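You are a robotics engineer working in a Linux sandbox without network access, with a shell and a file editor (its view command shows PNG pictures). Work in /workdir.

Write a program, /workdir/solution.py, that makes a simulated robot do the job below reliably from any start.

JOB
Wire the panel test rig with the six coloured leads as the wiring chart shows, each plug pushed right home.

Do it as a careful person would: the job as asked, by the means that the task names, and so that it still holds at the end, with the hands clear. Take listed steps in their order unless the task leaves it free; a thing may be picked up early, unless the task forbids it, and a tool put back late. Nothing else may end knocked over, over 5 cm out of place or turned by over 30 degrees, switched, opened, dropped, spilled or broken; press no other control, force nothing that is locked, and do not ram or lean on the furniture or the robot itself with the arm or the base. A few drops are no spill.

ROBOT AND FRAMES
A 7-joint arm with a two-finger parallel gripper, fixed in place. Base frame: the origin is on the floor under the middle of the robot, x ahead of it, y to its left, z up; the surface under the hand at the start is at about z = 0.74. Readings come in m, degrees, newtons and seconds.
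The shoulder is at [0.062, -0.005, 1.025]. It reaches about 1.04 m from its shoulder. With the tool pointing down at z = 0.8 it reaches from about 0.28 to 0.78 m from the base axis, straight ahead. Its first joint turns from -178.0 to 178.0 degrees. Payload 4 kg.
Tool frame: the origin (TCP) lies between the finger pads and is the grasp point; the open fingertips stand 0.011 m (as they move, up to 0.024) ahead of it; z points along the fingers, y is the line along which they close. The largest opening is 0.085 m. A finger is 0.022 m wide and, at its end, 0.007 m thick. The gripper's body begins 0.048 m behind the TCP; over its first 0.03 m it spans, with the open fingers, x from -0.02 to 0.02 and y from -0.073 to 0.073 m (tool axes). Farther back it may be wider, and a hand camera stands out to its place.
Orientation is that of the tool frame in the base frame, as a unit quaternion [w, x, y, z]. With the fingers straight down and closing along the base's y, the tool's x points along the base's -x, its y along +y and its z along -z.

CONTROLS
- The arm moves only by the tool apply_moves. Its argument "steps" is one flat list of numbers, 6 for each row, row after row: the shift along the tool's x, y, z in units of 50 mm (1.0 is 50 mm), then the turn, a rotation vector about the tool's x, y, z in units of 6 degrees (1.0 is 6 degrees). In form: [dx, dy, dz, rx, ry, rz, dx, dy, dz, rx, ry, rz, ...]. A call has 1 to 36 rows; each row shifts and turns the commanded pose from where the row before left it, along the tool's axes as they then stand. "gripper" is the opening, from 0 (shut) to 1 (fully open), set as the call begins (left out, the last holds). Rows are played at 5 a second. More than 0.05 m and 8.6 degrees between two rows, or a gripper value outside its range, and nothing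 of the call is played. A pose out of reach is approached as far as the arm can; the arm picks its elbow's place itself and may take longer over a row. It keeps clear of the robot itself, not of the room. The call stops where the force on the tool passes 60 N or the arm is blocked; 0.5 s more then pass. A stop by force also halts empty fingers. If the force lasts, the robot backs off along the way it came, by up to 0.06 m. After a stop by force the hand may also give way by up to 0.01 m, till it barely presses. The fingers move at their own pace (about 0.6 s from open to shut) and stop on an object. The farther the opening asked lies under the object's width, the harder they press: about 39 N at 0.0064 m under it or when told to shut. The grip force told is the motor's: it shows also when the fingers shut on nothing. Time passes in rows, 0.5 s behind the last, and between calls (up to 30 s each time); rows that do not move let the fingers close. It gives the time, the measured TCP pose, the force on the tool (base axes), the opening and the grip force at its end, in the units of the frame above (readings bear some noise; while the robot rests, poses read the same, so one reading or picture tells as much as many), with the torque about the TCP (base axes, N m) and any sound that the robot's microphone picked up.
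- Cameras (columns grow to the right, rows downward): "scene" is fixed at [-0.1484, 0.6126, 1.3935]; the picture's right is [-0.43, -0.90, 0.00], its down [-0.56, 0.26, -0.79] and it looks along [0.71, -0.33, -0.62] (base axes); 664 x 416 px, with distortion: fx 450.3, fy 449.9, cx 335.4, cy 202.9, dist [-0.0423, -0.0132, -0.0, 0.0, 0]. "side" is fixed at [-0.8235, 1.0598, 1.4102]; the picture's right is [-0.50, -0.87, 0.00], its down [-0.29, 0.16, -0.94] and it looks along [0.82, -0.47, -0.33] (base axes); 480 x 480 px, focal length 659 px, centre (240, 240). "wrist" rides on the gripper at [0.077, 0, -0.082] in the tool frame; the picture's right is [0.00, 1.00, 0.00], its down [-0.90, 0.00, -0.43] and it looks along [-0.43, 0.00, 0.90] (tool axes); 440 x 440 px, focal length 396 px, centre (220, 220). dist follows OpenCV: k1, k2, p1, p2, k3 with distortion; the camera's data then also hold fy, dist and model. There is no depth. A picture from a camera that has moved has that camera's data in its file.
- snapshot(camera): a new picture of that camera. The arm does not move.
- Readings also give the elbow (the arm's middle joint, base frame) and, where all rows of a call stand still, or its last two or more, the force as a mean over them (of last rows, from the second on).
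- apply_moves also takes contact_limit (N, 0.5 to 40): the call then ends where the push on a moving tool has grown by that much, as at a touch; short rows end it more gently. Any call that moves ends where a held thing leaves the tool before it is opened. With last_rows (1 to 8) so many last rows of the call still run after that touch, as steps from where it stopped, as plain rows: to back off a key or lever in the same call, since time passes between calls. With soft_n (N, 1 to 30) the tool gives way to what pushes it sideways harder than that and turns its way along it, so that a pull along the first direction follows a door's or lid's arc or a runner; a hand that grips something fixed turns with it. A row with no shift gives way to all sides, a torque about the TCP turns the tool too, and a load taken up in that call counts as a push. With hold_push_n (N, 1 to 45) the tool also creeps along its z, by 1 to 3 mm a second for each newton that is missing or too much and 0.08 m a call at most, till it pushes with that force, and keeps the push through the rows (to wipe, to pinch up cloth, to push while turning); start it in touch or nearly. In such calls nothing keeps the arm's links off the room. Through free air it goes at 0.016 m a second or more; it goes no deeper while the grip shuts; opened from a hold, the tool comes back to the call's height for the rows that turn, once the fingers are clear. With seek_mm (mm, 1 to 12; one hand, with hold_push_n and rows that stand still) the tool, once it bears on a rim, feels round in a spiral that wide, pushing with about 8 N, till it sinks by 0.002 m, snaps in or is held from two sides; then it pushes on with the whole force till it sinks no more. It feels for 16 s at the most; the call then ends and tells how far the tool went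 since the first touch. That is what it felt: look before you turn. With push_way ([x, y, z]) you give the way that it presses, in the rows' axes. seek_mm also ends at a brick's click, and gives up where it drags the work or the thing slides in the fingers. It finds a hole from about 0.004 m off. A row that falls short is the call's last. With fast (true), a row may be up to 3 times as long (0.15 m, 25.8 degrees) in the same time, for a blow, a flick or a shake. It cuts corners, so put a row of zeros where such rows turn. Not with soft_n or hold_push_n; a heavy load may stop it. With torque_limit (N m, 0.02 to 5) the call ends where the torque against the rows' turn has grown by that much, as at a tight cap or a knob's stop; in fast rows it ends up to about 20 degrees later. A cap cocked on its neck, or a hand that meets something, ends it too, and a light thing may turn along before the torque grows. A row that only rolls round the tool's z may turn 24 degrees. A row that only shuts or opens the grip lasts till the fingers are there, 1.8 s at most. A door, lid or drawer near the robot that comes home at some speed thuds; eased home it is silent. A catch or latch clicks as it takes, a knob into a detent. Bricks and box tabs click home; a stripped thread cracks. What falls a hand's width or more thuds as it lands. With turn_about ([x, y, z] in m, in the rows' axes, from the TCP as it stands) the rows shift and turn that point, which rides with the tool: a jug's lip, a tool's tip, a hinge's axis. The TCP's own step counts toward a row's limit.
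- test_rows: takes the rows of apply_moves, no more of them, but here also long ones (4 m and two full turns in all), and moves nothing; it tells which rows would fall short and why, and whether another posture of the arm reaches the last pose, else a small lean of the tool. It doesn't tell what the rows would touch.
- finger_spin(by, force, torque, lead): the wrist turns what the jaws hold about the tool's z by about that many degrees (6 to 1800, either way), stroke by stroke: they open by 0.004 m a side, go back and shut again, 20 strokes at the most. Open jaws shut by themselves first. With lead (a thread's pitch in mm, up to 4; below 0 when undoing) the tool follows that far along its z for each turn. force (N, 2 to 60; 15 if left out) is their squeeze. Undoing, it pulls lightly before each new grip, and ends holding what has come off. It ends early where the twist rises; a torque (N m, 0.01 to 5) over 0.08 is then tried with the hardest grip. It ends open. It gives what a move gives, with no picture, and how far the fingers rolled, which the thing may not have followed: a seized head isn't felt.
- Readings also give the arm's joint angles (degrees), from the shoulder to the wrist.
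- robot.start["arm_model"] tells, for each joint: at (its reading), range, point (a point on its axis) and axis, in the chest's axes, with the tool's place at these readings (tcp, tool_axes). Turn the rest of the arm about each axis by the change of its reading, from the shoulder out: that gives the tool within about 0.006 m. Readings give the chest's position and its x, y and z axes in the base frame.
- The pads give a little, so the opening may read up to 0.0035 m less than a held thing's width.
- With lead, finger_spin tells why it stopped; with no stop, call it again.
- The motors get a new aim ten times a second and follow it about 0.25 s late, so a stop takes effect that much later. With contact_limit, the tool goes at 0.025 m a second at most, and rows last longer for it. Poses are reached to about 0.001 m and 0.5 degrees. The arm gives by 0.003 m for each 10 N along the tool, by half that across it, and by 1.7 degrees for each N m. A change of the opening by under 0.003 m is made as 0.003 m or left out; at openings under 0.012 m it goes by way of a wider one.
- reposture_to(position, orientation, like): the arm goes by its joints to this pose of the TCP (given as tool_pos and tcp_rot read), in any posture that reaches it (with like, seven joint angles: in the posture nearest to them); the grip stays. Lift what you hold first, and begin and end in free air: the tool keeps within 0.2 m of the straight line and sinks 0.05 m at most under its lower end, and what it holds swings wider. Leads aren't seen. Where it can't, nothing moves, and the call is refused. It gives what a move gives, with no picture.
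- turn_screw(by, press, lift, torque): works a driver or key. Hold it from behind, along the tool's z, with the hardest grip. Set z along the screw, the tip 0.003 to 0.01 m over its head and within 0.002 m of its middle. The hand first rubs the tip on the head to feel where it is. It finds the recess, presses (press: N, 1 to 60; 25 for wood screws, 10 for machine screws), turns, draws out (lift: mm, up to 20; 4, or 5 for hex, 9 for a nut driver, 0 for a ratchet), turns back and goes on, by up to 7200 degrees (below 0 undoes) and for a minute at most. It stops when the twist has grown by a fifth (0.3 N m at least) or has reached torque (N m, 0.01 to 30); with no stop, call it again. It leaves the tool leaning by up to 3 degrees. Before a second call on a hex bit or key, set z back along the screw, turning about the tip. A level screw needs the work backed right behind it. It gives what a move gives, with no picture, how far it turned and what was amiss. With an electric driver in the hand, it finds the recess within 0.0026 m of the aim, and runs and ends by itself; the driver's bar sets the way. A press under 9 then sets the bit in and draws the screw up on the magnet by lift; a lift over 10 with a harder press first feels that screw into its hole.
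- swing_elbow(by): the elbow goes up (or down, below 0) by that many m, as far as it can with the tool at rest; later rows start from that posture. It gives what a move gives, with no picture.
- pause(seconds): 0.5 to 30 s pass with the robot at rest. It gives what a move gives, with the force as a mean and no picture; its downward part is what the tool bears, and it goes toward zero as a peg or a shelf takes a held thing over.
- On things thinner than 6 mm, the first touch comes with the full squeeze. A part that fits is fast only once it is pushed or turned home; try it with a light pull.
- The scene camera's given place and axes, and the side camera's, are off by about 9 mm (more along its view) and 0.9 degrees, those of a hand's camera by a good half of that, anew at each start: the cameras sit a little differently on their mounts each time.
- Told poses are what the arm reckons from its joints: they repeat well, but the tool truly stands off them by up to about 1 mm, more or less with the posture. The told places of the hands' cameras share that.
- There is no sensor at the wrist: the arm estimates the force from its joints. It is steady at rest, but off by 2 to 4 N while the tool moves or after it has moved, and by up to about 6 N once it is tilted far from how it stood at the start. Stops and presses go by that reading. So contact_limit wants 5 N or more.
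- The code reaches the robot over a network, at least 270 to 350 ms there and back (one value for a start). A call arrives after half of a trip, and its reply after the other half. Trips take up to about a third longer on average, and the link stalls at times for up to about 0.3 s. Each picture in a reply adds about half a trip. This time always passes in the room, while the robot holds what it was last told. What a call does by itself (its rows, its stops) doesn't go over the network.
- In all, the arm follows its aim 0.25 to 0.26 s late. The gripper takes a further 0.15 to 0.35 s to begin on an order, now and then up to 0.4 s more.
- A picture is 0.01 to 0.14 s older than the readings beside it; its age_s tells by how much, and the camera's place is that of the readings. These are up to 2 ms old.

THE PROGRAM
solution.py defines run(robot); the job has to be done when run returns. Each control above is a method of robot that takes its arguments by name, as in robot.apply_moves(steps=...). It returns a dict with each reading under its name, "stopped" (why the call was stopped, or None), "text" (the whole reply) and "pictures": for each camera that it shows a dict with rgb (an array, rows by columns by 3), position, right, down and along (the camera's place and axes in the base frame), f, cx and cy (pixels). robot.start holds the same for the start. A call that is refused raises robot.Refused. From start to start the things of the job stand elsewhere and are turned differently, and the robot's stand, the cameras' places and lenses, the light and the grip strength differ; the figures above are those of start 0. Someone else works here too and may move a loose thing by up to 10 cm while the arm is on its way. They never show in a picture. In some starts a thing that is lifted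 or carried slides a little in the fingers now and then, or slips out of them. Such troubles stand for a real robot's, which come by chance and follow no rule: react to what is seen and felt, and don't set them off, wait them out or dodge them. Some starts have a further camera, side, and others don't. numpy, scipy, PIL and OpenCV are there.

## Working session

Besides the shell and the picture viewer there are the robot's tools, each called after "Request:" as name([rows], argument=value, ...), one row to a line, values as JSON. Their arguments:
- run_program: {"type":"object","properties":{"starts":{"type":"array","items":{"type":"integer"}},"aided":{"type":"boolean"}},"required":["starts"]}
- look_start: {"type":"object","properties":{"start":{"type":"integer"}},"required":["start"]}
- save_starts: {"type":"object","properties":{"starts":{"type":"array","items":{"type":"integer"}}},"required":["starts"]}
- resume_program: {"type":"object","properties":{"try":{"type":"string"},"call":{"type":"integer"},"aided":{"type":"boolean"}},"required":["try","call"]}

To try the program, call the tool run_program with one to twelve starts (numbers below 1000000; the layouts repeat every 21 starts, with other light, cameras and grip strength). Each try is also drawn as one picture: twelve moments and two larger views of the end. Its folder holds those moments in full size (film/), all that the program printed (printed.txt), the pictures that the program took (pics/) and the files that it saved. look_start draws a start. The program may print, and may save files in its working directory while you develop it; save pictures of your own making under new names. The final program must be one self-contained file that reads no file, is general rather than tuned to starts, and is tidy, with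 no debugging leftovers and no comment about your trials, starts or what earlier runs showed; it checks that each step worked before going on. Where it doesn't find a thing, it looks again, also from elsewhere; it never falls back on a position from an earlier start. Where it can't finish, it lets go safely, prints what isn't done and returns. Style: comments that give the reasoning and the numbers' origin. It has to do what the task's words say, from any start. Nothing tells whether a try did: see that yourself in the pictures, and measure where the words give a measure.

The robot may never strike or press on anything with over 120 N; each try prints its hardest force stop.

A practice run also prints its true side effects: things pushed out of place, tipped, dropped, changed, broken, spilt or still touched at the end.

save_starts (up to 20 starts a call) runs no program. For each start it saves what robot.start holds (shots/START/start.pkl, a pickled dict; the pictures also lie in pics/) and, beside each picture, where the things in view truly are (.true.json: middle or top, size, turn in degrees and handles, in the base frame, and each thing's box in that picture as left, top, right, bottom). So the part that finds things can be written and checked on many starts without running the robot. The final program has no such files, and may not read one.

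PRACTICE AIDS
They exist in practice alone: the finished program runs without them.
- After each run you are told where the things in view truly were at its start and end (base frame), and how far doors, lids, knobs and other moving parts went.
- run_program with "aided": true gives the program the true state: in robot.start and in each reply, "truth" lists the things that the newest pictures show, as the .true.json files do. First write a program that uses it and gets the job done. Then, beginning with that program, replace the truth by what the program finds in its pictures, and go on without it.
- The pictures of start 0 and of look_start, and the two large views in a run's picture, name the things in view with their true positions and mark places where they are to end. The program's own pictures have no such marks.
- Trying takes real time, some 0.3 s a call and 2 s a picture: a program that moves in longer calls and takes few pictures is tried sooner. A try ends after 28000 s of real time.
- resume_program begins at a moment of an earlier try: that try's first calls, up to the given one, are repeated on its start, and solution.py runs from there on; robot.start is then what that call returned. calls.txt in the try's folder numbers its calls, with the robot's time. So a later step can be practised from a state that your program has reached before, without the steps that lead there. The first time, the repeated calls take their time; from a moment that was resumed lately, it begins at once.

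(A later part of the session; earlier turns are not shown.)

```bash
cd /workdir && ls && wc -l src/*.py dev/*.py && cat src/a_geom.py src/b_rig.py
```

```text
dev
pics
runs
shots
solution.py
src
start0
v
   124 src/a_geom.py
   135 src/b_rig.py
   112 src/c_arm.py
    84 src/d_chart.py
   292 src/e_leads.py
    61 src/f_setup.py
   130 src/g_plan.py
   316 src/h_job.py
    39 dev/ba1.py
    44 dev/base.py
    23 dev/ex1.py
    24 dev/ex2.py
    36 dev/ex3.py
    29 dev/ex4.py
    27 dev/ex5.py
     8 dev/ex6.py
    10 dev/kin.py
    42 dev/lib.py
     9 dev/m2.py
    15 dev/mont.py
    25 dev/rect1.py
    28 dev/shim.py
    14 dev/show.py
    10 dev/t_b.py
    18 dev/t_ba.py
    12 dev/t_chart0.py
    14 dev/t_chart1.py
     5 dev/t_chart2.py
    14 dev/t_col.py
    23 dev/t_det.py
    10 dev/t_end.py
    17 dev/t_fit.py
    16 dev/t_ih.py
     6 dev/t_len.py
     8 dev/t_p.py
    11 dev/t_rough.py
    11 dev/t_sh.py
    37 dev/t_shape.py
    23 dev/t_sv.py
     6 dev/t_w.py
    17 dev/t_w2.py
    12 dev/t_zoom.py
  1897 total
"""Wire the panel test rig with the six coloured leads, as its wiring chart shows.

Plan: find the rig in a fixed camera; measure its sockets with the hand camera, which calibrates that
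camera too; read the chart by matching its words with the labels on the instruments; then, plug by plug,
survey the bench, take the plug that is easiest to take, look at how it sits in the fingers, and push it
into its socket till it snaps home. At the end every plug is looked at once more.

Lengths are in metres, angles in radians unless a name says otherwise.
"""
from collections import namedtuple
from functools import lru_cache

import cv2
import numpy as np
from scipy import ndimage
from scipy.optimize import least_squares, linear_sum_assignment, minimize
from scipy.spatial.distance import cdist
from scipy.spatial.transform import Rotation

UP = np.array([0.0, 0.0, 1.0])
BENCH_Z = 0.74                      # from the task; only a first guess, the sockets give the true height

# The rig, measured in rectified pictures. Rig frame: origin on the bench under the first socket,
# x along the row of sockets (to the right for the robot), y into the front faces, z up.
AHEAD = np.pi / 2                   # the heading into the sockets
SOCKET_X = np.array([0, 44, 137, 177, 217, 257, 297, 337, 410, 454, 530, 574]) * 1e-3
SOCKET_Z = 0.041
SOCKET_RADIUS = 0.009               # of the dark disc round the hole
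BOX_OF_SOCKET = [0, 0, 1, 1, 1, 1, 1, 1, 2, 2, 3, 3]
BOX_X = np.array([[-52, 96], [106, 366], [376, 486], [496, 606]]) * 1e-3
BOX_HEIGHT = 0.085
BOX_DEPTH = 0.11


class GiveUp(Exception):
    """The job cannot be carried on; the message says why."""


def unit(heading):
    return np.array([np.cos(heading), np.sin(heading), 0.0])


def about_z(angle):
    return Rotation.from_rotvec(angle * UP).as_matrix()


def wrap(angle):
    return (angle + np.pi) % (2 * np.pi) - np.pi


def matrix(quaternion):
    return Rotation.from_quat(np.roll(quaternion, -1)).as_matrix()


def tool_axes(heading, lean):
    """Fingers down with their tips leaning toward `heading`; the hand camera sits behind and looks that way."""
    return about_z(heading) @ Rotation.from_rotvec([0, -lean, 0]).as_matrix() @ np.diag([-1.0, 1.0, -1.0])


class Frame:
    """A frame given in its parent: its origin, and its axes as columns."""

    def __init__(self, origin, axes):
        self.origin, self.axes = np.array(origin, float), np.array(axes, float)

    def out(self, points):
        return np.asarray(points, float) @ self.axes.T + self.origin

    def into(self, points):
        return (np.asarray(points, float) - self.origin) @ self.axes

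    def child(self, frame):
        """A frame that is given in this one, in this one's parent."""
        return Frame(self.out(frame.origin), self.axes @ frame.axes)

    def local(self, frame):
        """A frame that is given in this one's parent, in this one."""
        return Frame(self.into(frame.origin), self.axes.T @ frame.axes)


class View:
    """A picture and its camera. `pose` has x to the picture's right, y down it and z along the view."""

    def __init__(self, picture):
        self.rgb = np.asarray(picture["rgb"], np.float32)
        self.told = Frame(picture["position"], np.array([picture[k] for k in ("right", "down", "along")]).T)
        self.pose = self.told
        self.focal = np.array([picture["f"], picture.get("fy", picture["f"])])
        self.centre = np.array([picture["cx"], picture["cy"]]) - 0.5       # to pixel indices
        self.k1, self.k2 = picture.get("dist", (0.0, 0.0))[:2]

    def place(self, mount, frame):
        """Correct the told pose by the camera's mounting error (rotation vector, shift) and give it in `frame`."""
        self.pose = frame.local(self.told.child(Frame(mount[3:], Rotation.from_rotvec(mount[:3]).as_matrix())))
        return self

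    def project(self, points):
        """Pixels of points; those behind the camera or far off its axis land outside the picture."""
        local = self.pose.into(points)
        flat = local[..., :2] / np.maximum(local[..., 2:], 1e-4)
        r2 = np.minimum((flat ** 2).sum(-1, keepdims=True), 1.5)
        return flat * (1 + self.k1 * r2 + self.k2 * r2 ** 2) * self.focal + self.centre

    def hit(self, pixels, axis, level):
        """Where the rays through pixels (of a camera without distortion) meet the plane coordinate[axis] = level."""
        flat = (np.asarray(pixels, float) - self.centre) / self.focal
        rays = np.concatenate([flat, np.ones_like(flat[..., :1])], -1) @ self.pose.axes.T
        return self.pose.origin + rays * ((level - self.pose.origin[axis]) / rays[..., axis:axis + 1])

    def sample(self, image, points, outside=0.0):
        """The values of an image of this view at a grid of points."""
        pixels = np.clip(self.project(points), -1e4, 1e4).astype(np.float32)
        return cv2.remap(image, pixels, None, cv2.INTER_LINEAR, borderValue=(outside,) * 4)


def grid(xs, ys, zs):
    """Points on a plane: one argument is a number; of the other two the first runs along the columns."""
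    return np.stack(np.meshgrid(xs, ys, zs, indexing="ij"), -1).squeeze().transpose(1, 0, 2)


def ramp(value, zero, one):
    return np.clip((value - zero) / (one - zero), 0, 1).astype(np.float32)


# ---------------------------------------------------------------------------------------- finding the rig

def rough_rig(views):
    """The rig's frame to a few centimetres, from the colours of the instruments' tops; None if it isn't seen."""
    cell = 0.01
    xs = ys = np.arange(-1.2, 1.2, cell)
    shares = np.zeros((4, len(ys), len(xs)), np.float32)
    for view in views:
        r, g, b = np.log(cv2.GaussianBlur(view.rgb, (0, 0), 1) + 8).transpose(2, 0, 1)
        cast = np.clip(np.median(r - b), -0.1, 0.2)
        warmth = r - b - cast
        layers = (ramp(g - b, 0.4, 0.7) * ramp(r - g, -0.1, 0.0),                  # the meter's yellow
                  ramp(-warmth, 0.25, 0.45),                                       # the load bank's blue
                  ramp(g - np.median(g), 0.1, 0.4) * ramp(np.abs(warmth), 0.35, 0.2),   # the supply's cream
                  ramp(r - g, 0.06, 0.12) * ramp(warmth, 0.7, 0.5))                # the bench's brown
        for share, layer, height in zip(shares, layers, (BOX_HEIGHT, BOX_HEIGHT, BOX_HEIGHT, 0.0)):
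            np.maximum(share, view.sample(layer, grid(xs, ys, BENCH_Z + height)), out=share)
    shares = [cv2.GaussianBlur(share, (0, 0), 4) for share in shares]
    tops = [(k, BOX_X[box].mean(), BOX_DEPTH / 2, 1.0) for k, box in enumerate((3, 2, 0))]
    bench = [(3, x, -0.14, 0.15) for x in np.linspace(0, SOCKET_X[-1], 5)]
    best, rig = 0.0, None
    for turn in np.radians(np.arange(0, 360, 2)):
        axes = about_z(turn)
        parts = [weight * np.roll(shares[k], -np.round(axes[:2, :2] @ [x, y] / cell).astype(int), (1, 0))
                 for k, x, y, weight in tops + bench]
        # Yellow and blue must both be there, and the faces must look toward the robot.
        score = sum(parts) * (np.minimum(parts[0], parts[1]) > 0.2)
        score *= xs[None] * axes[0, 1] + ys[:, None] * axes[1, 1] > 0.3
        row, column = np.unravel_index(score.argmax(), score.shape)
        if score[row, column] > best:
            best, rig = score[row, column], Frame([xs[column], ys[row], BENCH_Z], axes)
    return rig if best > 1.2 else None


def dark_discs(view):
    """Pixels of the middles of dark ellipses on a pale ground: the sockets, and now and then something else."""
    grey = cv2.GaussianBlur(view.rgb.mean(2), (0, 0), 0.8)
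    ground = cv2.morphologyEx(grey, cv2.MORPH_CLOSE, np.ones((41, 41), np.uint8))
    middles = []
    for outline in cv2.findContours((grey < 0.68 * ground).astype(np.uint8), cv2.RETR_LIST, cv2.CHAIN_APPROX_NONE)[0]:
        area = cv2.contourArea(outline)
        if 70 < area < 2000:
            middle, sizes, _ = cv2.fitEllipse(outline)
            if (abs(np.pi * sizes[0] * sizes[1] / 4 / area - 1) < 0.08 and min(sizes) > 0.35 * max(sizes)
                    and cv2.arcLength(outline, True) < 0.6 * np.pi * sum(sizes)):
                middles.append(middle)
    return np.reshape(middles, (-1, 2))


def match_sockets(views):
    """The rig's frame within the views' frame, from the uneven spacing of its sockets; None if too few show."""
    found = np.vstack([view.hit(dark_discs(view), 2, SOCKET_Z) for view in views])
    best, rig = 0.0, None
    for left in found:
        for right in found:
            length, turn = np.linalg.norm(right - left), np.arctan2(*(right - left)[1::-1])
            if length < 0.15 or abs(turn) > np.radians(30):
                continue
            for x in SOCKET_X:
                frame = Frame(left - x * unit(turn) - SOCKET_Z * UP, about_z(turn))
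                sockets = frame.out(socket_places())
                misses = np.linalg.norm(sockets[:, None] - found[None], axis=2).min(1)
                score = ramp(misses, 0.014, 0.004).sum()
                if score > best:
                    best, rig = score, frame
    # A row shifted by one socket would still match up to seven of the twelve.
    return rig if best > 7.5 else None


def socket_places():
    return np.array([[x, 0.0, SOCKET_Z] for x in SOCKET_X])


def in_clear_view(view, points):
    """Which points show in the hand camera, away from the picture's rim and the fully open fingers."""
    column, row = np.moveaxis(view.project(points), -1, 0)
    return (np.abs(column - 220) < np.where(row < 280, 214, 115)) & (np.abs(row - 220) < 214)


def disc_middle(view, socket):
    """The middle of the socket's disc on the plane of the face, searched 12 mm round `socket`; None if not seen."""
    cell = 0.00025
    span = np.arange(-100, 101) * cell
    patch = view.sample(view.rgb.mean(2), grid(socket[0] + span, socket[1], socket[2] + span))
    radius = np.hypot(*np.meshgrid(span[50:-50], span[50:-50]))
    template = ramp(radius, SOCKET_RADIUS - 0.0005, SOCKET_RADIUS + 0.0005)
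    ring = ((radius > 0.005) & (radius < 0.0125)).astype(np.float32)
    fit = np.nan_to_num(cv2.matchTemplate(patch, template, cv2.TM_CCOEFF_NORMED, mask=ring), posinf=0, neginf=0)
    row, column = np.unravel_index(fit[1:-1, 1:-1].argmax(), (fit.shape[0] - 2, fit.shape[1] - 2))
    if fit[row + 1, column + 1] < 0.85:
        return None
    x = column + 1 + vertex(*fit[row + 1, column:column + 3]) - 50
    z = row + 1 + vertex(*fit[row:row + 3, column + 1]) - 50
    middle = socket + np.array([x, 0, z]) * cell
    corners = middle + SOCKET_RADIUS * np.array([[-1, 0, -1], [-1, 0, 1], [1, 0, -1], [1, 0, 1]])
    return middle if in_clear_view(view, corners).all() else None


def vertex(before, peak, after):
    """Where between three samples a parabola through them peaks."""
    return float(np.clip(0.5 * (after - before) / max(2 * peak - before - after, 1e-9), -1, 1))


def adjust(views, rig, mount):
    """Fit the rig's frame and the hand camera's mounting error to the sockets in all the views together.

    Returns both, how often each socket was seen, and the misfit in pixels.
    """
    sightings = []
    for view in views:
        view.place(mount, rig)
        middles = [(k, disc_middle(view, socket)) for k, socket in enumerate(socket_places())
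                   if in_clear_view(view, socket)]
        middles = [(k, middle) for k, middle in middles if middle is not None]
        if middles:
            sightings.append((view, [k for k, _ in middles], view.project([middle for _, middle in middles])))
    seen = np.bincount([k for _, which, _ in sightings for k in which], minlength=len(SOCKET_X))
    if not sightings:
        return rig, mount, seen, np.inf

    def moved(x):
        return rig.child(Frame(x[6:9], about_z(x[9])))

    def misfits(x):
        pixels = [view.place(x[:6], moved(x)).project(socket_places()[which]) - where
                  for view, which, where in sightings]
        # The task gives the mounting error as about 0.5 degrees and 5 mm; a sighting is good to half a pixel.
        return np.concatenate([np.vstack(pixels).ravel(), 0.5 * x[:3] / 0.01, 0.5 * x[3:6] / 0.005])

    fit = least_squares(misfits, np.concatenate([mount, np.zeros(4)]), x_scale=0.001, loss="soft_l1")
    for view in views:
        view.place(fit.x[:6], moved(fit.x))
    return moved(fit.x), fit.x[:6], seen, np.sqrt(np.mean(fit.fun[:-6] ** 2))
```

```bash
cd /workdir && cat src/c_arm.py src/d_chart.py src/f_setup.py
```

```text
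# ---------------------------------------------------------------------------------------- the arm

FULL_OPENING = 0.085
SHOULDER = np.array([0.06, 0.0, 1.025])


class Arm:
    """The robot's controls, with poses given in `self.frame` (the rig's frame, once that is known)."""

    def __init__(self, robot):
        self.robot = robot
        self.frame = Frame(np.zeros(3), np.eye(3))
        self.mount = np.zeros(6)            # the hand camera's mounting error
        self.sounds = []
        self.note(robot.start)
        self.aim_axes = self.told.axes      # rows are reckoned in the commanded axes, not in the measured ones
        self.camera = self.told.local(View(robot.start["pictures"]["wrist"]).told)

    def note(self, reply):
        self.reply = reply
        self.told = Frame(reply["tool_pos"], matrix(reply["tcp_rot"]))
        self.sounds += [line for line in reply["text"].splitlines() if line.startswith("heard")]

    @property
    def tool(self):
        return self.frame.local(self.told)

    @property
    def aim(self):
        """The tool where it is, with the axes that it was told to have."""
        return self.frame.local(Frame(self.told.origin, self.aim_axes))

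    @property
    def force(self):
        return np.array(self.reply["ft_force"]) @ self.frame.axes

    @property
    def width(self):
        return self.reply["width"]

    def play(self, rows, aim_axes, opening=None, **options):
        """One call of apply_moves. True if all its rows were played and reached."""
        if opening is not None:
            options["gripper"] = float(opening / FULL_OPENING)
        self.note(self.robot.apply_moves(steps=[float(x) for row in rows for x in row], **options))
        done = not self.reply["stopped"] and "out of reach" not in self.reply["text"]
        # After a stop the robot commands the pose that it has come to.
        astray = Rotation.from_matrix(aim_axes.T @ self.told.axes).magnitude() > np.radians(6)
        self.aim_axes = aim_axes if done and not astray else self.told.axes
        return done

    def go(self, *poses, step=0.04, rest=0, **options):
        """Move from the measured position through tool poses, at most `step` and 7 degrees a row."""
        position, axes, rows, aims = self.told.origin, self.aim_axes, [], []
        for pose in map(self.frame.child, poses):
            turn = Rotation.from_matrix(axes.T @ pose.axes).as_rotvec()
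            count = int(max(np.linalg.norm(pose.origin - position) / step, np.degrees(np.linalg.norm(turn)) / 7)) + 1
            for _ in range(count):
                rows.append([*(pose.origin - position) @ axes / count / 0.05, *np.degrees(turn) / count / 6])
                axes = axes @ Rotation.from_rotvec(turn / count).as_matrix()
                aims.append(axes)
            position = pose.origin
        rows, aims = rows + [[0] * 6] * rest, aims + [axes] * rest
        return all(self.play(rows[k:k + 36], aims[k:k + 36][-1], **options) for k in range(0, len(rows), 36))

    def shift(self, offset, rows=1, rest=0, **options):
        """Shift the commanded pose. Unlike go() this is right under load, when the arm has given way."""
        row = [*self.frame.axes @ offset @ self.aim_axes / rows / 0.05, 0, 0, 0]
        return self.play([row] * rows + [[0] * 6] * rest, self.aim_axes, **options)

    def press(self, way, newtons, rows):
        push_way = [float(x) for x in self.frame.axes @ way @ self.aim_axes]
        return self.play([[0] * 6] * rows, self.aim_axes, hold_push_n=newtons, push_way=push_way)

    def grip(self, opening):
        """Set the opening and wait: the fingers begin up to 0.75 s late."""
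        return self.play([[0] * 6] * 4, self.aim_axes, opening=opening)

    def look(self):
        return View(self.robot.snapshot(camera="wrist")["pictures"]["wrist"]).place(self.mount, self.frame)

    def viewing(self, target, distance, heading, lean):
        """The tool pose that has `target` in the middle of the hand camera's picture."""
        axes = tool_axes(heading, lean)
        return Frame(target - axes @ (self.camera.origin + distance * self.camera.axes[:, 2]), axes)

    def turn_wrist_over(self, bearing):
        """Take the posture with joint 6 bent the other way, facing `bearing`.

        As the arm starts, joint 7 is at its end just when the hand camera looks away from the robot. With the
        wrist turned over, joint 7 is in the middle of its range there. The change is made close to the base,
        where the tool's 0.2 m of swing stays clear of the chart.
        """
        outward = (self.told.origin - SHOULDER) * [1, 1, 0]
        near = SHOULDER + outward * min(1, 0.33 / np.linalg.norm(outward)) + 0.1 * UP
        self.go(self.frame.local(Frame(near, self.aim_axes)))
        for radius, height in ((0.33, 0.1), (0.40, 0.1), (0.36, 0.2)):
            axes = tool_axes(bearing, 0.0)
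            # The elbow leans to one side, which keeps joint 5 off its own end.
            like = [float(np.degrees(bearing)) - 28, 10, -40, 90, -165, -85, -10]
            try:
                self.note(self.robot.reposture_to(
                    position=[float(x) for x in SHOULDER + radius * unit(bearing) + height * UP],
                    orientation=[float(x) for x in np.roll(Rotation.from_matrix(axes).as_quat(), 1)], like=like))
            except self.robot.Refused:
                continue
            self.aim_axes = self.told.axes if self.reply["stopped"] else axes
            if self.reply["joint angles"][5] < 0:
                return
        raise GiveUp("the arm could not take a posture that suits the rig")


# ---------------------------------------------------------------------------------------- reading the chart

# The chart's board in the rig's frame (x to the right, z up the board), and its print, from rectified pictures.
CHART = Frame([0.287, 0.202, 0.2075], Rotation.from_euler("x", -12, degrees=True).as_matrix())
CHART_ROWS = 0.118 - 0.037 * np.arange(6)       # the rule above each row
CHART_COLUMNS = (-0.133, 0.133)
NAME_X = [(-0.047, 0.020), (0.17, 0.305), (0.383, 0.481), (0.503, 0.545)]      # the instruments' printed names
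INK = {"red": (0.8, 0.2, 0.2), "black": (0.2, 0.2, 0.2), "blue": (0.25, 0.4, 0.8),      # as shares of the paper's
       "yellow": (1.0, 0.85, 0.2), "white": (1.0, 1.0, 1.0), "green": (0.2, 0.65, 0.3)}


def word(view, frame, left, right, bottom, top):
    """The word in a window on the plane y = 0 of `frame`: its ink cut tight and set to one size, and its shape."""
    cell = 0.00025
    grey = view.sample(view.rgb.mean(2), frame.out(grid(np.arange(left, right, cell), 0, np.arange(top, bottom, -cell))))
    if grey.mean() > np.median(grey):
        grey = -grey                                                        # pale print on a dark ground
    ink = np.percentile(grey, 90, axis=1, keepdims=True) - grey             # line by line, so that rules drop out
    ink = ramp(ink / max(np.percentile(ink, 97), 1e-3), 0.15, 1.0)
    across, down = ink.mean(0), ink.mean(1)
    columns, rows = np.flatnonzero(across > 0.2 * across.max()), np.flatnonzero(down > 0.4 * down.max())
    if len(columns) < 8 or len(rows) < 8:
        return np.zeros(96 * 24), 0.0
    ink = ink[rows[0]:rows[-1] + 1, columns[0]:columns[-1] + 1]
    print_ = cv2.GaussianBlur(cv2.resize(ink, (96, 24), interpolation=cv2.INTER_AREA), (0, 0), 1.2).ravel()
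    print_ -= print_.mean()
    return print_ / np.linalg.norm(print_), np.log(ink.shape[1] / ink.shape[0])


def label(views, left, right, bottom, top):
    """A word on the instruments' faces, from the nearest view that shows all of it."""
    corners = np.array([[x, 0, z] for x in (left, right) for z in (bottom, top)])
    view = min(views, key=lambda v: np.linalg.norm(v.pose.origin - corners.mean(0))
               + np.sum(~in_clear_view(v, corners)))
    return word(view, Frame(np.zeros(3), np.eye(3)), left, right, bottom, top)


def likeness(one, other):
    return float(one[0] @ other[0]) - 0.5 * abs(one[1] - other[1])


def aligned_chart(view, column):
    """The chart's frame, slid along the board till the gaps between the lines of print are blank."""
    heights = np.arange(0.14, -0.13, -0.0005)
    lines = view.sample(view.rgb.mean(2), CHART.out(grid(column + np.arange(-0.03, 0.03, 0.0005), 0, heights)))
    inked = lines.std(1)

    def fit(slide):
        def at(depth):
            return np.interp(depth - CHART_ROWS - slide, -heights, inked).sum()
        return at(0.008) + at(0.021) + at(0.032) - 1.5 * (at(0.0005) + at(0.016))

    return CHART.child(Frame(max(np.arange(-0.008, 0.008, 0.00025), key=fit) * UP, np.eye(3)))


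def read_chart(rig_views, column_views):
    """{colour: its two sockets, left one first}, and by how much this reading beats the next best.

    Each cell of the chart names an instrument and a socket in the type that is printed on the instruments,
    so the words are compared as pictures; each socket is named exactly once.
    """
    names = [label(rig_views, left, right, 0.0645, 0.0815) for left, right in NAME_X]
    labels = [label(rig_views, x - 0.0205, x + 0.0205, 0.013, 0.029) for x in SOCKET_X]
    scores, inks = [], 0
    for view, column in zip(column_views, CHART_COLUMNS):
        chart = aligned_chart(view, column)
        for rule in CHART_ROWS:
            name = word(view, chart, column - 0.066, column + 0.066, rule - 0.016, rule - 0.001)
            socket = word(view, chart, column - 0.066, column + 0.066, rule - 0.037, rule - 0.016)
            scores.append([likeness(socket, labels[k]) + likeness(name, names[box])
                           for k, box in enumerate(BOX_OF_SOCKET)])
        # The colour of the drawn plug next to this column, against the bare paper above it.
        drawn, paper = (view.sample(view.rgb, chart.out(grid(np.sign(column) * np.linspace(0.046, 0.054, 9), 0,
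                                                             CHART_ROWS - depth))).mean(1) for depth in (0.026, 0.009))
        inks = inks + drawn / paper / 2
    scores = np.array(scores)
    cells, sockets = linear_sum_assignment(-scores)
    chosen = scores[:, sockets]
    swaps = np.diag(chosen)[:, None] + np.diag(chosen)[None] - chosen - chosen.T
    margin = swaps[~np.eye(len(cells), dtype=bool)].min() if np.diag(chosen).min() > 0.5 else 0.0
    _, colours = linear_sum_assignment(np.linalg.norm(inks[:, None] - np.array(list(INK.values()))[None], axis=2))
    return {list(INK)[c]: sorted(map(int, sockets[row::len(CHART_ROWS)])) for row, c in enumerate(colours)}, margin


# ---------------------------------------------------------------------------------------- measuring the rig

def find_rig(arm):
    """Set arm.frame to the rig's, good to a centimetre, and return the hand camera's views that showed it."""
    pictures = arm.robot.start["pictures"]
    rig = rough_rig([View(pictures["scene"])]) or rough_rig([View(picture) for picture in pictures.values()])
    middle = arm.told.origin if rig is None else rig.out([SOCKET_X.mean(), 0, 0])
    arm.turn_wrist_over(np.arctan2(*(middle - SHOULDER)[1::-1]))
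    for attempt in range(3):
        if rig is not None:
            arm.frame, views = rig, []
            for x in (0.13, 0.43) if attempt == 0 else (0.0, 0.2, 0.4, 0.55):
                arm.go(arm.viewing([x, -0.03, SOCKET_Z], 0.38, AHEAD, np.radians(18)))
                views.append(arm.look())
            closer = match_sockets(views)
            if closer is not None:
                arm.frame = rig.child(closer)
                return views
        # Look again, with the hand camera swept over all that the arm can reach.
        arm.frame, views = Frame(np.zeros(3), np.eye(3)), []
        for bearing in np.radians([-60, -30, 0, 30, 60]):
            arm.go(Frame(SHOULDER + 0.33 * unit(bearing) + 0.1 * UP, tool_axes(bearing, np.radians(15 + 8 * attempt))))
            views.append(arm.look())
        rig = rough_rig(views)
    raise GiveUp("the rig was not found")


def measure_rig(arm, views):
    """Look at the sockets from near and far, left and right: that tells the camera's error from the rig's place."""
    looks = [(0.53, -25, 25, 0.22), (0.43, 0, 15, 0.21), (0.32, 30, 20, 0.23), (0.27, 0, 25, 0.24),
             (0.20, -30, 20, 0.23), (0.16, 0, 10, 0.20), (0.03, 15, 25, 0.21)]       # x, turn, lean, distance
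    for offset in (0.0, 0.03):
        for x, turn, lean, distance in looks:
            arm.go(arm.viewing([x - offset, 0, SOCKET_Z], distance + offset, AHEAD + np.radians(turn), np.radians(lean)))
            views.append(arm.look())
        for _ in range(3):
            arm.frame, arm.mount, seen, misfit = adjust(views, arm.frame, arm.mount)
        if seen.min() >= 1 and seen.sum() >= 30 and misfit < 1.5:
            return views
    raise GiveUp("the sockets could not be measured")


def look_up_wiring(arm, rig_views):
    """{colour: its two sockets} from the chart; an unclear reading is tried again from elsewhere."""
    best, wiring = 0.0, None
    for inward, distance, lean in ((0.065, 0.42, 45), (0.03, 0.38, 48), (0.09, 0.40, 42)):
        views = []
        for column in CHART_COLUMNS:
            target = CHART.out([column - np.sign(column) * inward, 0, 0.05])
            arm.go(arm.viewing(target, distance, AHEAD, np.radians(lean)))
            views.append(arm.look())
        reading, margin = read_chart(rig_views, views)
        if margin > best:
            best, wiring = margin, reading
        if best > 0.15:
            break
    if best < 0.03:
        raise GiveUp("the chart could not be read")
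    return wiring
```

```bash
cd /workdir && cat src/e_leads.py src/g_plan.py
```

```text
# ---------------------------------------------------------------------------------------- seeing the leads

# A lead, measured in rectified pictures. A plug's frame has its origin on the body's front, which meets the
# socket when the plug is home; x points to the pin's tip, z up.
CORD = 0.40
PIN = 0.017
BODY = 0.028
SLEEVE = 0.0103                     # the tapered piece between body and cord
PLUG_RADIUS = 0.0059                # also the height of a lying plug's axis
PROFILE = [[(0.0, 0.0056), (-0.0004, PLUG_RADIUS), (-BODY + 0.0004, PLUG_RADIUS), (-BODY, 0.0056)],
           [(-BODY, 0.0043), (-BODY - SLEEVE, 0.0028)],
           [(-BODY - SLEEVE, 0.0022), (-BODY - SLEEVE - 0.006, 0.0022)],
           [(0.0, 0.002), (PIN - 0.004, 0.002), (PIN, 0.0006)]]     # body, sleeve, cord, pin as (x, radius)
# Hues as (log red/green, log green/blue), each colour first divided by the bench's. That cancels light and cast.
HUES = {"red": (1.04, -0.1), "blue": (-0.67, -0.81), "yellow": (-0.04, 1.3), "green": (-1.2, 0.66)}
GREY_HUE = np.array([-0.185, -0.16])
# Maps of the bench have cells of 1 mm, and reach well beyond the rig on both sides.
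CELL = 0.001
MAP_CORNER, MAP_SIZE = np.array([-0.3, -0.44]), (1200, 500)

Plug = namedtuple("Plug", "colour frame score")


def plug_frame(x, y, heading, z=PLUG_RADIUS):
    return Frame([x, y, z], about_z(heading))


def seat(socket):
    return plug_frame(SOCKET_X[socket], 0.0, AHEAD, SOCKET_Z)


def heading_of(frame):
    return np.arctan2(frame.axes[1, 0], frame.axes[0, 0])


def patch(xs, ys):
    """Points in a plug's own plane, from ranges in millimetres."""
    return np.array([[x, y, 0.0] for x in xs for y in ys]) * 1e-3


def on_map(layer, points):
    cells = (points[..., :2] - MAP_CORNER) / CELL
    return ndimage.map_coordinates(layer, (cells[..., 1], cells[..., 0]), order=1, output=np.float32, mode="nearest")


def rings(piece, grow=0.0):
    angles = np.linspace(0, 2 * np.pi, 24, endpoint=False)
    return np.vstack([np.c_[np.full(24, x + end), (radius + grow) * np.cos(angles), (radius + grow) * np.sin(angles)]
                      for x, radius in piece for end in {-grow, grow}])


def hull(pixels):
    return cv2.convexHull(np.clip(pixels, -3000, 3000).astype(np.float32))[:, 0]


def paint(image, pixels, value):
    cv2.fillConvexPoly(image, np.round(hull(pixels) * 16).astype(np.int32), value, shift=4)


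def paint_plug(image, project, plug, grow, value):
    for piece in PROFILE:
        paint(image, project(plug.out(rings(piece, grow))), value)


def map_cells(points):
    return (points[:, :2] - MAP_CORNER) / CELL


def corners(xs, ys, zs):
    return np.array([[x, y, z] for x in xs for y in ys for z in zs])


class Sight:
    """A view of the hand camera, taken apart into how much each pixel looks like each lead."""

    def __init__(self, view, tool, opening, seated):
        self.view = view
        self.open = np.ones(view.rgb.shape[:2], np.float32)                 # 1 where the bench can show
        reach = 0.011 + 0.014 * (1 - (opening / FULL_OPENING) ** 2)         # the fingertips advance as they shut
        for side in (-1, 1):
            for depth, thickness, front, back in ((0.012, 0.008, 0.001, -0.04), (0.012, 0.016, -0.005, -0.04),
                                                  (0.021, 0.04, -0.033, -0.06)):        # pad, finger, links
                block = corners((-depth, depth), side * (opening / 2 + np.array([-0.0005, thickness])),
                                (reach + back, reach + front))
                paint(self.open, view.project(tool.out(block)), 0)
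        for left, right in BOX_X:
            paint(self.open, view.project(corners((left - 0.007, right + 0.007), (-0.002, BOX_DEPTH), (0, BOX_HEIGHT))), 0)
        for socket in seated:
            paint_plug(self.open, view.project, seat(socket), 0.002, 0)

        smooth = cv2.GaussianBlur(view.rgb, (0, 0), 0.7)
        spots = grid(np.arange(-0.2, 0.8, 0.005), np.arange(-0.28, 0, 0.005), 0.0)
        bench = view.sample(smooth, spots)[view.sample(self.open, spots) > 0.99]
        bench = np.median(bench if len(bench) > 50 else smooth[self.open > 0], axis=0)
        logs = np.log((smooth + 4) / (bench + 4))
        light, hue = logs.mean(2), logs[..., :2] - logs[..., 1:]
        self.shares = {}
        for colour, pure in HUES.items():
            along = hue @ pure / np.dot(pure, pure)
            aside = np.abs(hue @ [pure[1], -pure[0]]) / np.dot(pure, pure)
            self.shares[colour] = ramp(along, 0.15, 0.65) * ramp(aside - 0.3 * along, 0.2, 0.05)
        # Shadows on the bench are dark too, but they stay brown. The edge of blue on brown looks grey.
        grey = ramp(np.linalg.norm(hue - GREY_HUE, axis=2), 0.40, 0.28) * (1 - cv2.dilate(self.shares["blue"], np.ones((5, 5))))
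        unbrown = cv2.GaussianBlur(hue, (0, 0), 1.0) @ GREY_HUE / (GREY_HUE @ GREY_HUE)
        self.shares["white"] = grey * ramp(unbrown, 0.3, 0.6) * ramp(light, -0.4, -0.05)
        self.shares["black"] = grey * ramp(unbrown, 0.15, 0.45) * ramp(light, -0.25, -0.55)
        self.found = {}

    def flat(self, image, height, outside=0):
        """An image of this view as a map of the level plane at `height`."""
        view = self.view
        plane = np.array([[CELL, 0, 0], [0, CELL, 0], [*MAP_CORNER, height] - view.pose.origin]).T
        lens = np.array([[view.focal[0], 0, view.centre[0]], [0, view.focal[1], view.centre[1]], [0, 0, 1]])
        return cv2.warpPerspective(image, lens @ view.pose.axes.T @ plane, MAP_SIZE,
                                   flags=cv2.INTER_LINEAR | cv2.WARP_INVERSE_MAP, borderValue=outside)

    def plugs(self, colour):
        """The plugs of a colour that seem to lie on the bench."""
        if colour not in self.found:
            own = self.shares[colour] * self.open
            hidden = np.maximum(np.max(list(self.shares.values()), axis=0), 1 - self.open) - own
            self.found[colour] = find_plugs(colour, self.flat(own, PLUG_RADIUS), self.flat(hidden, PLUG_RADIUS, 1))
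        return self.found[colour]


# Where a plug shows its colour and where it doesn't, with weights. Only at its back does the colour go on.
PLUG_PATTERN = [(patch(range(-27, 0, 2), (-4, -2, 0, 2, 4)), 0.8),
                (patch(range(-41, -29, 2), (-1.5, 0, 1.5)), 0.2),
                (np.vstack([patch(range(-27, 0, 3), (-8.5, 8.5)), patch((-40, -38, -36), (-5.5, 5.5))]), -0.6),
                (patch(range(5, 20, 3), (-4, -2, 0, 2, 4)), -0.5)]


def plug_scores(own, hidden, poses):
    """For poses (x, y, heading): near 1 for a plug, about 0.4 for a cord. Hidden cells count half."""
    scores = 0
    for spots, weight in PLUG_PATTERN:
        turned = poses[:, :1] + 1j * poses[:, 1:2] + (spots[:, 0] + 1j * spots[:, 1]) * np.exp(1j * poses[:, 2:])
        points = np.stack([turned.real, turned.imag], -1)
        scores = scores + weight * (on_map(own, points) + (0.5 if weight > 0 else 0.1) * on_map(hidden, points)).mean(1)
    return scores


def find_plugs(colour, own, hidden):
    # A disc 9 mm across fits into a plug's body but not into a cord.
    disc = cv2.getStructuringElement(cv2.MORPH_ELLIPSE, (9, 9))
    thick = cv2.filter2D(own, -1, disc / disc.sum())
    steps = np.stack(np.meshgrid(*[np.arange(-2, 3)] * 3), -1).reshape(-1, 3) * [0.001, 0.001, 0.045]
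    found = []
    for _ in range(6):
        _, peak, _, cell = cv2.minMaxLoc(thick)
        if peak < 0.8:
            break
        x, y = MAP_CORNER + CELL * np.array(cell)
        poses = np.array([[x + back * np.cos(heading) - side * np.sin(heading),
                           y + back * np.sin(heading) + side * np.cos(heading), heading]
                          for heading in np.radians(np.arange(0, 360, 10))
                          for back in np.arange(0.001, 0.032, 0.003) for side in (-0.0015, 0.0015)])
        for size in (1.0, 0.5):
            poses = poses[plug_scores(own, hidden, poses).argmax()] + size * steps
        scores = plug_scores(own, hidden, poses)
        plug = Plug(colour, plug_frame(*poses[scores.argmax()]), float(scores.max()))
        if plug.score > 0.68 and not any(same_plug(other, plug) for other in found):
            found.append(plug)
            paint_plug(thick, map_cells, plug.frame, 0.002, 0)
        cv2.circle(thick, cell, 8, 0, -1)
    return found


def same_plug(one, other):
    """Whether the middle of the other's body lies in the one, give or take a centimetre along it."""
    x, y, _ = one.frame.into(other.frame.out([-BODY / 2, 0, 0]))
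    return one.colour == other.colour and -BODY - 0.02 < x < 0.015 and abs(y) < 0.009


class Bench:
    """The loose plugs, and a plan of the cords, from several sights."""

    def __init__(self, sights, plugs):
        self.sights, self.plugs = sights, plugs
        # The stiff cords arch through the air as high as the sockets. A cord is at a point in space only if every
        # sight that sees the point shows the cord there; the plan is all such points, seen from straight above.
        self.cords = {}
        layers = []
        for sight in sights:
            shown = {colour: (255 * share * sight.open).astype(np.uint8) for colour, share in sight.shares.items()}
            for plug in plugs:
                paint_plug(shown[plug.colour], sight.view.project, plug.frame, 0.0025, 0)
            layers.append(shown)
        for height in np.arange(0.002, 0.052, 0.004):
            unseen = [sight.flat((255 - 255 * sight.open).astype(np.uint8), height, 255) for sight in sights]
            for colour in INK:
                maps = [sight.flat(shown[colour], height) for sight, shown in zip(sights, layers)]
                there = np.minimum(np.max(maps, axis=0), np.maximum(maps, unseen).min(axis=0))
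                self.cords[colour] = np.maximum(self.cords.get(colour, there), there)
            if height < 0.004:
                self.unseen = np.min(unseen, axis=0) > 127
        # Fringes of colour along edges are thinner than any cord.
        self.cords = {colour: cv2.morphologyEx((plan > 110).astype(np.uint8), cv2.MORPH_OPEN, np.ones((3, 3)))
                      for colour, plan in self.cords.items()}

    def taken(self, but, cord_too=False):
        """A map of all that lies about, but for one plug, and for its cord if so asked."""
        taken = np.max([plan for colour, plan in self.cords.items() if not (cord_too and colour == but.colour)], axis=0)
        for plug in self.plugs:
            if not same_plug(plug, but):
                paint_plug(taken, map_cells, plug.frame, 0.0005, 1)
        return taken

    def points(self, colour):
        return MAP_CORNER + 3 * CELL * np.argwhere(self.cords[colour][::3, ::3])[:, ::-1]

    def follow_cord(self, plug):
        """Points 4 mm apart along the cord from the back of a plug, carried straight on where it is hidden."""
        ridge = cv2.GaussianBlur(self.cords[plug.colour].astype(np.float32), (0, 0), 1.5)
        path = [plug.frame.out([-BODY - SLEEVE - 0.004 * k, 0, 0]) for k in range(2)]
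        heading, turns, lost = heading_of(plug.frame) + np.pi, np.radians(np.arange(-30, 31, 3)), 0
        while len(path) < CORD / 0.004 and lost < 6:
            ways = np.array([unit(heading + turn) for turn in turns])
            fits = on_map(ridge, path[-1] + ways[:, None] * np.arange(0.002, 0.013, 0.002)[:, None]).mean(1) - 0.5 * turns ** 2
            lost = lost + 1 if fits.max() < 0.25 else 0
            heading += 0 if lost else turns[fits.argmax()]
            path.append(path[-1] + 0.004 * unit(heading))
        return np.array(path[:len(path) - lost])


# How far off its guess a plug may be (along, across, up, pitch, yaw), and in what steps that is searched.
# Between the pads it can slide and pitch, on the bench shift and turn, in a socket only stand out.
FREEDOM = {"held": ((0.006, 0.001, 0.002, 0.15, 0.03), ((-12, 12), (-1, 1), (-2, 2), (-12, 12), (0, 0))),
           "lying": ((0.004, 0.002, 0.0002, 0.01, 0.1), ((-6, 6), (-2, 2), (0, 0), (0, 0), (-2, 2))),
           "seated": ((0.012, 0.001, 0.0001, 0.005, 0.02), ((-16, 2), (-2, 2), (0, 0), (0, 0), (0, 0)))}
SEARCH_STEPS = (0.001, 0.0007, 0.002, 0.035, 0.03)


def rim_points(view, plug):
    """Points of a plug (in its frame) that lie on its outline in the picture, and the outline's outward normals."""
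    points, normals = [], []
    shapes = [hull(view.project(plug.out(rings(piece)))) for piece in PROFILE[:3]]
    for piece, shape in zip(PROFILE[:2], shapes):
        ring = rings(piece)
        pixels = view.project(plug.out(ring))
        order = cv2.convexHull(pixels.astype(np.float32), returnPoints=False)[:, 0]
        order = np.r_[order, order[0]]
        lengths = np.r_[0, np.cumsum(np.linalg.norm(np.diff(pixels[order], axis=0), axis=1))]
        rim = np.stack([np.interp(np.arange(0, lengths[-1], 1.5), lengths, ring[order, k]) for k in range(3)], 1)
        pixels = view.project(plug.out(rim))
        normal = (np.roll(pixels, -1, 0) - np.roll(pixels, 1, 0))[:, ::-1] * [1, -1]
        normal *= np.sign(np.sum(normal * (pixels - pixels.mean(0)))) / np.linalg.norm(normal, axis=1, keepdims=True)
        bare = [all(cv2.pointPolygonTest(other, tuple(map(float, pixel)), True) < -1
                    for other in shapes if other is not shape) for pixel in pixels]
        points.append(rim[bare])
        normals.append(normal[bare])
    return np.vstack(points), np.vstack(normals)


def nudged(plug, change):
    """A plug's frame after a shift (3 values), a pitch and a yaw about the middle of its body."""
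    middle = np.array([-BODY / 2, 0, 0])
    turn = Rotation.from_rotvec([0, change[3], change[4]]).as_matrix()
    return plug.child(Frame(middle + change[:3] - turn @ middle, turn))


def fit_outline(sight, colour, plug, state):
    """The pose near `plug` whose outline lies on the edges in the picture, and how clear those are (0 to 1).

    One picture is enough: the plug's length in it tells its pitch, and its width how far it is from the camera.
    """
    view = sight.view
    image = np.sqrt(cv2.GaussianBlur(view.rgb, (0, 0), 0.8) / view.rgb.mean())
    own = cv2.dilate(sight.shares[colour], np.ones((3, 3)))
    usual, counts = map(np.array, FREEDOM[state])
    changes = np.stack(np.meshgrid(*[np.arange(low, high + 1) for low, high in counts]), -1).reshape(-1, 5) * SEARCH_STEPS

    def clarity(changes, reach):
        pixels = view.project([nudged(plug, change).out(points) for change in changes])
        inner, outer, deep = (np.float32(pixels + distance * normals) for distance in (-reach, reach, -reach - 1))
        contrast = cv2.remap(image, inner, None, cv2.INTER_LINEAR) - cv2.remap(image, outer, None, cv2.INTER_LINEAR)
        return np.tanh(np.linalg.norm(contrast, axis=2) / 0.35) * cv2.remap(own, deep, None, cv2.INTER_LINEAR) @ weights

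    best = np.zeros(5)
    for rough in (True, False):
        points, normals = rim_points(view, nudged(plug, best))
        weights = 0.25 + np.abs(normals[:, 1])                              # the long sides tell little of the length
        if state == "held":
            weights[(np.abs(points[:, 1]) > 0.005) & (points[:, 0] > 0.001 - BODY)] = 0       # and sink into the pads
        weights /= weights.sum()
        if rough:
            best = changes[np.argmax(clarity(changes, 2.0) - 0.01 * ((changes / usual) ** 2).sum(1))]
        best = usual * minimize(lambda x: 0.01 * x @ x - clarity([x * usual], 1.0)[0], best / usual, method="Nelder-Mead",
                                options={"initial_simplex": best / usual + 0.2 * np.eye(6, 5), "xatol": 0.01}).x
    return nudged(plug, best), clarity([best], 1.5)[0]


# ---------------------------------------------------------------------------------------- planning

WAY_IN = unit(AHEAD)
PINCH = 0.020                       # along the tool from the TCP to where a plug's axis crosses the pads
# The pads are 22 mm wide. This far behind the body's front they stay 8 mm off the face when the plug is home.
GRIP_BACK = 0.020
NARROW = 0.019                      # the opening round a plug: 3.5 mm to spare on each side
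# What has to be bare for the fingers to come down round a plug and to lift it: their own place, and the pin's,
# because a cord that lies across the pin is carried off with it.
GRIP_ZONE = np.vstack([patch(range(-33, -6), range(-15, 16)), patch(range(-6, 17), range(-5, 6))])
PINCH_ZONE = patch(range(-13, 14), range(-15, 16))                          # the same round a spot on a cord
BARE = 6                            # square millimetres of a zone that may be taken: specks, or a cord's very edge


def grasp_pose(point, heading, lean):
    """The tool pose with the pads round `point` and the fingers' lowest corner just on the bench."""
    axes = tool_axes(heading, lean)
    origin = point - PINCH * axes[:, 2]
    origin[2] = 0.025 * np.cos(lean) + 0.011 * np.sin(lean) - 0.0003
    return Frame(origin, axes)


def moved(pose, offset):
    return Frame(pose.origin + offset, pose.axes)


def hand_fits(pose, seated):
    """Whether the hand can come straight down to a pose: clear of the instruments and the seated plugs, and turned
    no farther than the wrist's last joint allows."""
    outlines = [(0.011, 0.022, 0.025), (0.011, 0.030, 0.0), (0.02, 0.045, -0.026), (0.02, 0.066, -0.06)]
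    hand = [corners((-x, 0, x), np.linspace(-y, y, 15), [z]) for x, y, z in outlines]
    hand += [corners((0.055, 0.1), np.linspace(-0.022, 0.022, 6), [-0.058]),             # the camera
             corners([-0.06], np.linspace(-0.045, 0.045, 5), [-0.072])]                  # the housing opposite it
    x, y, z = pose.out(np.vstack(hand)).T
    floor = np.where(y > 0.035, 0.115, BOX_HEIGHT) * (y > -0.004) * (x > BOX_X[0, 0] - 0.005) * (x < BOX_X[-1, 1] + 0.005)
    for socket in seated:
        over = (np.abs(x - SOCKET_X[socket]) < PLUG_RADIUS + 0.002) & (y > -BODY - SLEEVE - 0.004)
        floor = np.maximum(floor, over * (SOCKET_Z + PLUG_RADIUS))
    return np.all(z > floor - 0.002) and abs(wrap(tool_heading(pose) - AHEAD)) < np.radians(115)


def tool_heading(pose):
    return np.arctan2(-pose.axes[0, 1], pose.axes[1, 1])


def clutter(taken, frame, zone):
    return on_map(taken, frame.out(zone)).sum()


def span(plug):
    """Points along a plug, from behind the fingers' place to the pin's tip."""
    return plug.frame.out(patch(range(-33, 16, 6), [0]))[:, :2]


def cord_course(plugs, sockets):
    """Roughly where a lead with these loose plugs and these seated ones will lie: a smooth bow of the cord's length."""
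    ends = [plug.frame for plug in plugs] + [seat(socket) for socket in sockets]
    if len(ends) < 2:
        return np.vstack([end.out(patch(range(-150, 0, 8), [0]))[:, :2] for end in ends])
    t = np.linspace(0, 1, 50)[:, None]
    for bulge in np.arange(0.0, 0.4, 0.01):
        a, b, c, d = (end.out([-BODY - SLEEVE - back, 0, 0])[:2] for end, back in
                      ((ends[0], 0), (ends[0], bulge), (ends[1], bulge), (ends[1], 0)))
        bow = (1 - t) ** 3 * a + 3 * (1 - t) ** 2 * t * b + 3 * (1 - t) * t ** 2 * c + t ** 3 * d
        if np.linalg.norm(np.diff(bow, axis=0), axis=1).sum() > CORD - 0.015:
            break
    return np.vstack([bow, *map(span, plugs)])


def next_move(bench, wiring, seated):
    """The plug to take next and its socket.

    A lead that is plugged in comes to lie over plugs that are still loose. All orders of the remaining moves, with
    either plug in either socket, are searched for the one that leaves the fewest plugs to be dug out.
    """
    colours = [colour for colour in wiring if any(plug.colour == colour for plug in bench.plugs)]
    # A lead's state: its loose plugs, as places in bench.plugs, and its open sockets.
    start = tuple((frozenset(k for k, plug in enumerate(bench.plugs) if plug.colour == colour),
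                   frozenset(wiring[colour]) - seated) for colour in colours)
    finished = np.vstack([np.full((1, 2), 9.0)] + [bench.points(colour) for colour in wiring if colour not in colours])

    @lru_cache(None)
    def course(lead, state):
        plugs = [bench.plugs[k] for k in state[0]]
        if state == start[lead]:
            return np.vstack([bench.points(colours[lead]), *map(span, plugs)])
        return cord_course(plugs, set(wiring[colours[lead]]) - state[1])

    def hindrance(k, socket, points, doubt, on_top):
        plug = bench.plugs[k]
        covered = ramp(cdist(span(plug), points).min(), 0.018 + doubt, 0.014)
        # A cord that lies on this plug's cord is hooked and dragged along if the plug is carried across it.
        leg = plug.frame.out(patch(range(-170, -30, 8), [0]))[:, :2]
        way = np.linspace(plug.frame.origin[:2], [SOCKET_X[socket], -0.07], 30)
        return float(covered + 0.4 * (on_top and max(cdist(leg, points).min(), cdist(way, points).min()) < 0.008))

    @lru_cache(None)
    def from_other(k, socket, lead, state):
        # The guessed course of a cord is good to about 3 cm.
        return hindrance(k, socket, course(lead, state), 0.04 * (state != start[lead]), len(state[1]) < 2)

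    @lru_cache(None)
    def from_itself(k, socket, lead, state):
        x = bench.plugs[k].frame.origin[0]
        cost = hindrance(k, socket, finished, 0.0, True) + 0.3 * abs(x - SOCKET_X[socket])
        for twin in state[0] - {k}:
            place = bench.plugs[twin].frame.origin
            # Crossed legs make a loop that lies on the twin; a socket far from the twin drags it along.
            cost += 0.5 * ((x < place[0]) != (socket == min(state[1])))
            cost += 0.5 * float(ramp(np.linalg.norm(place - seat(socket).origin), 0.22, 0.36))
        return cost

    def options(states):
        for lead, (plugs, sockets) in enumerate(states):
            for k in plugs:
                for socket in sockets:
                    cost = from_itself(k, socket, lead, states[lead]) + sum(
                        from_other(k, socket, other, state) for other, state in enumerate(states) if other != lead)
                    after = (*states[:lead], (plugs - {k}, sockets - {socket}), *states[lead + 1:])
                    yield cost + 0.97 * least_cost(after), k, socket            # easy moves first: things change

    @lru_cache(None)
    def least_cost(states):
        return min(options(states), default=[0.0])[0]

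    print("options", [(round(c, 2), bench.plugs[k].colour, round(bench.plugs[k].frame.origin[0] * 1e3), s) for c, k, s in sorted(options(start))[:5]])
    _, k, socket = min(options(start))
    return bench.plugs[k], socket
```

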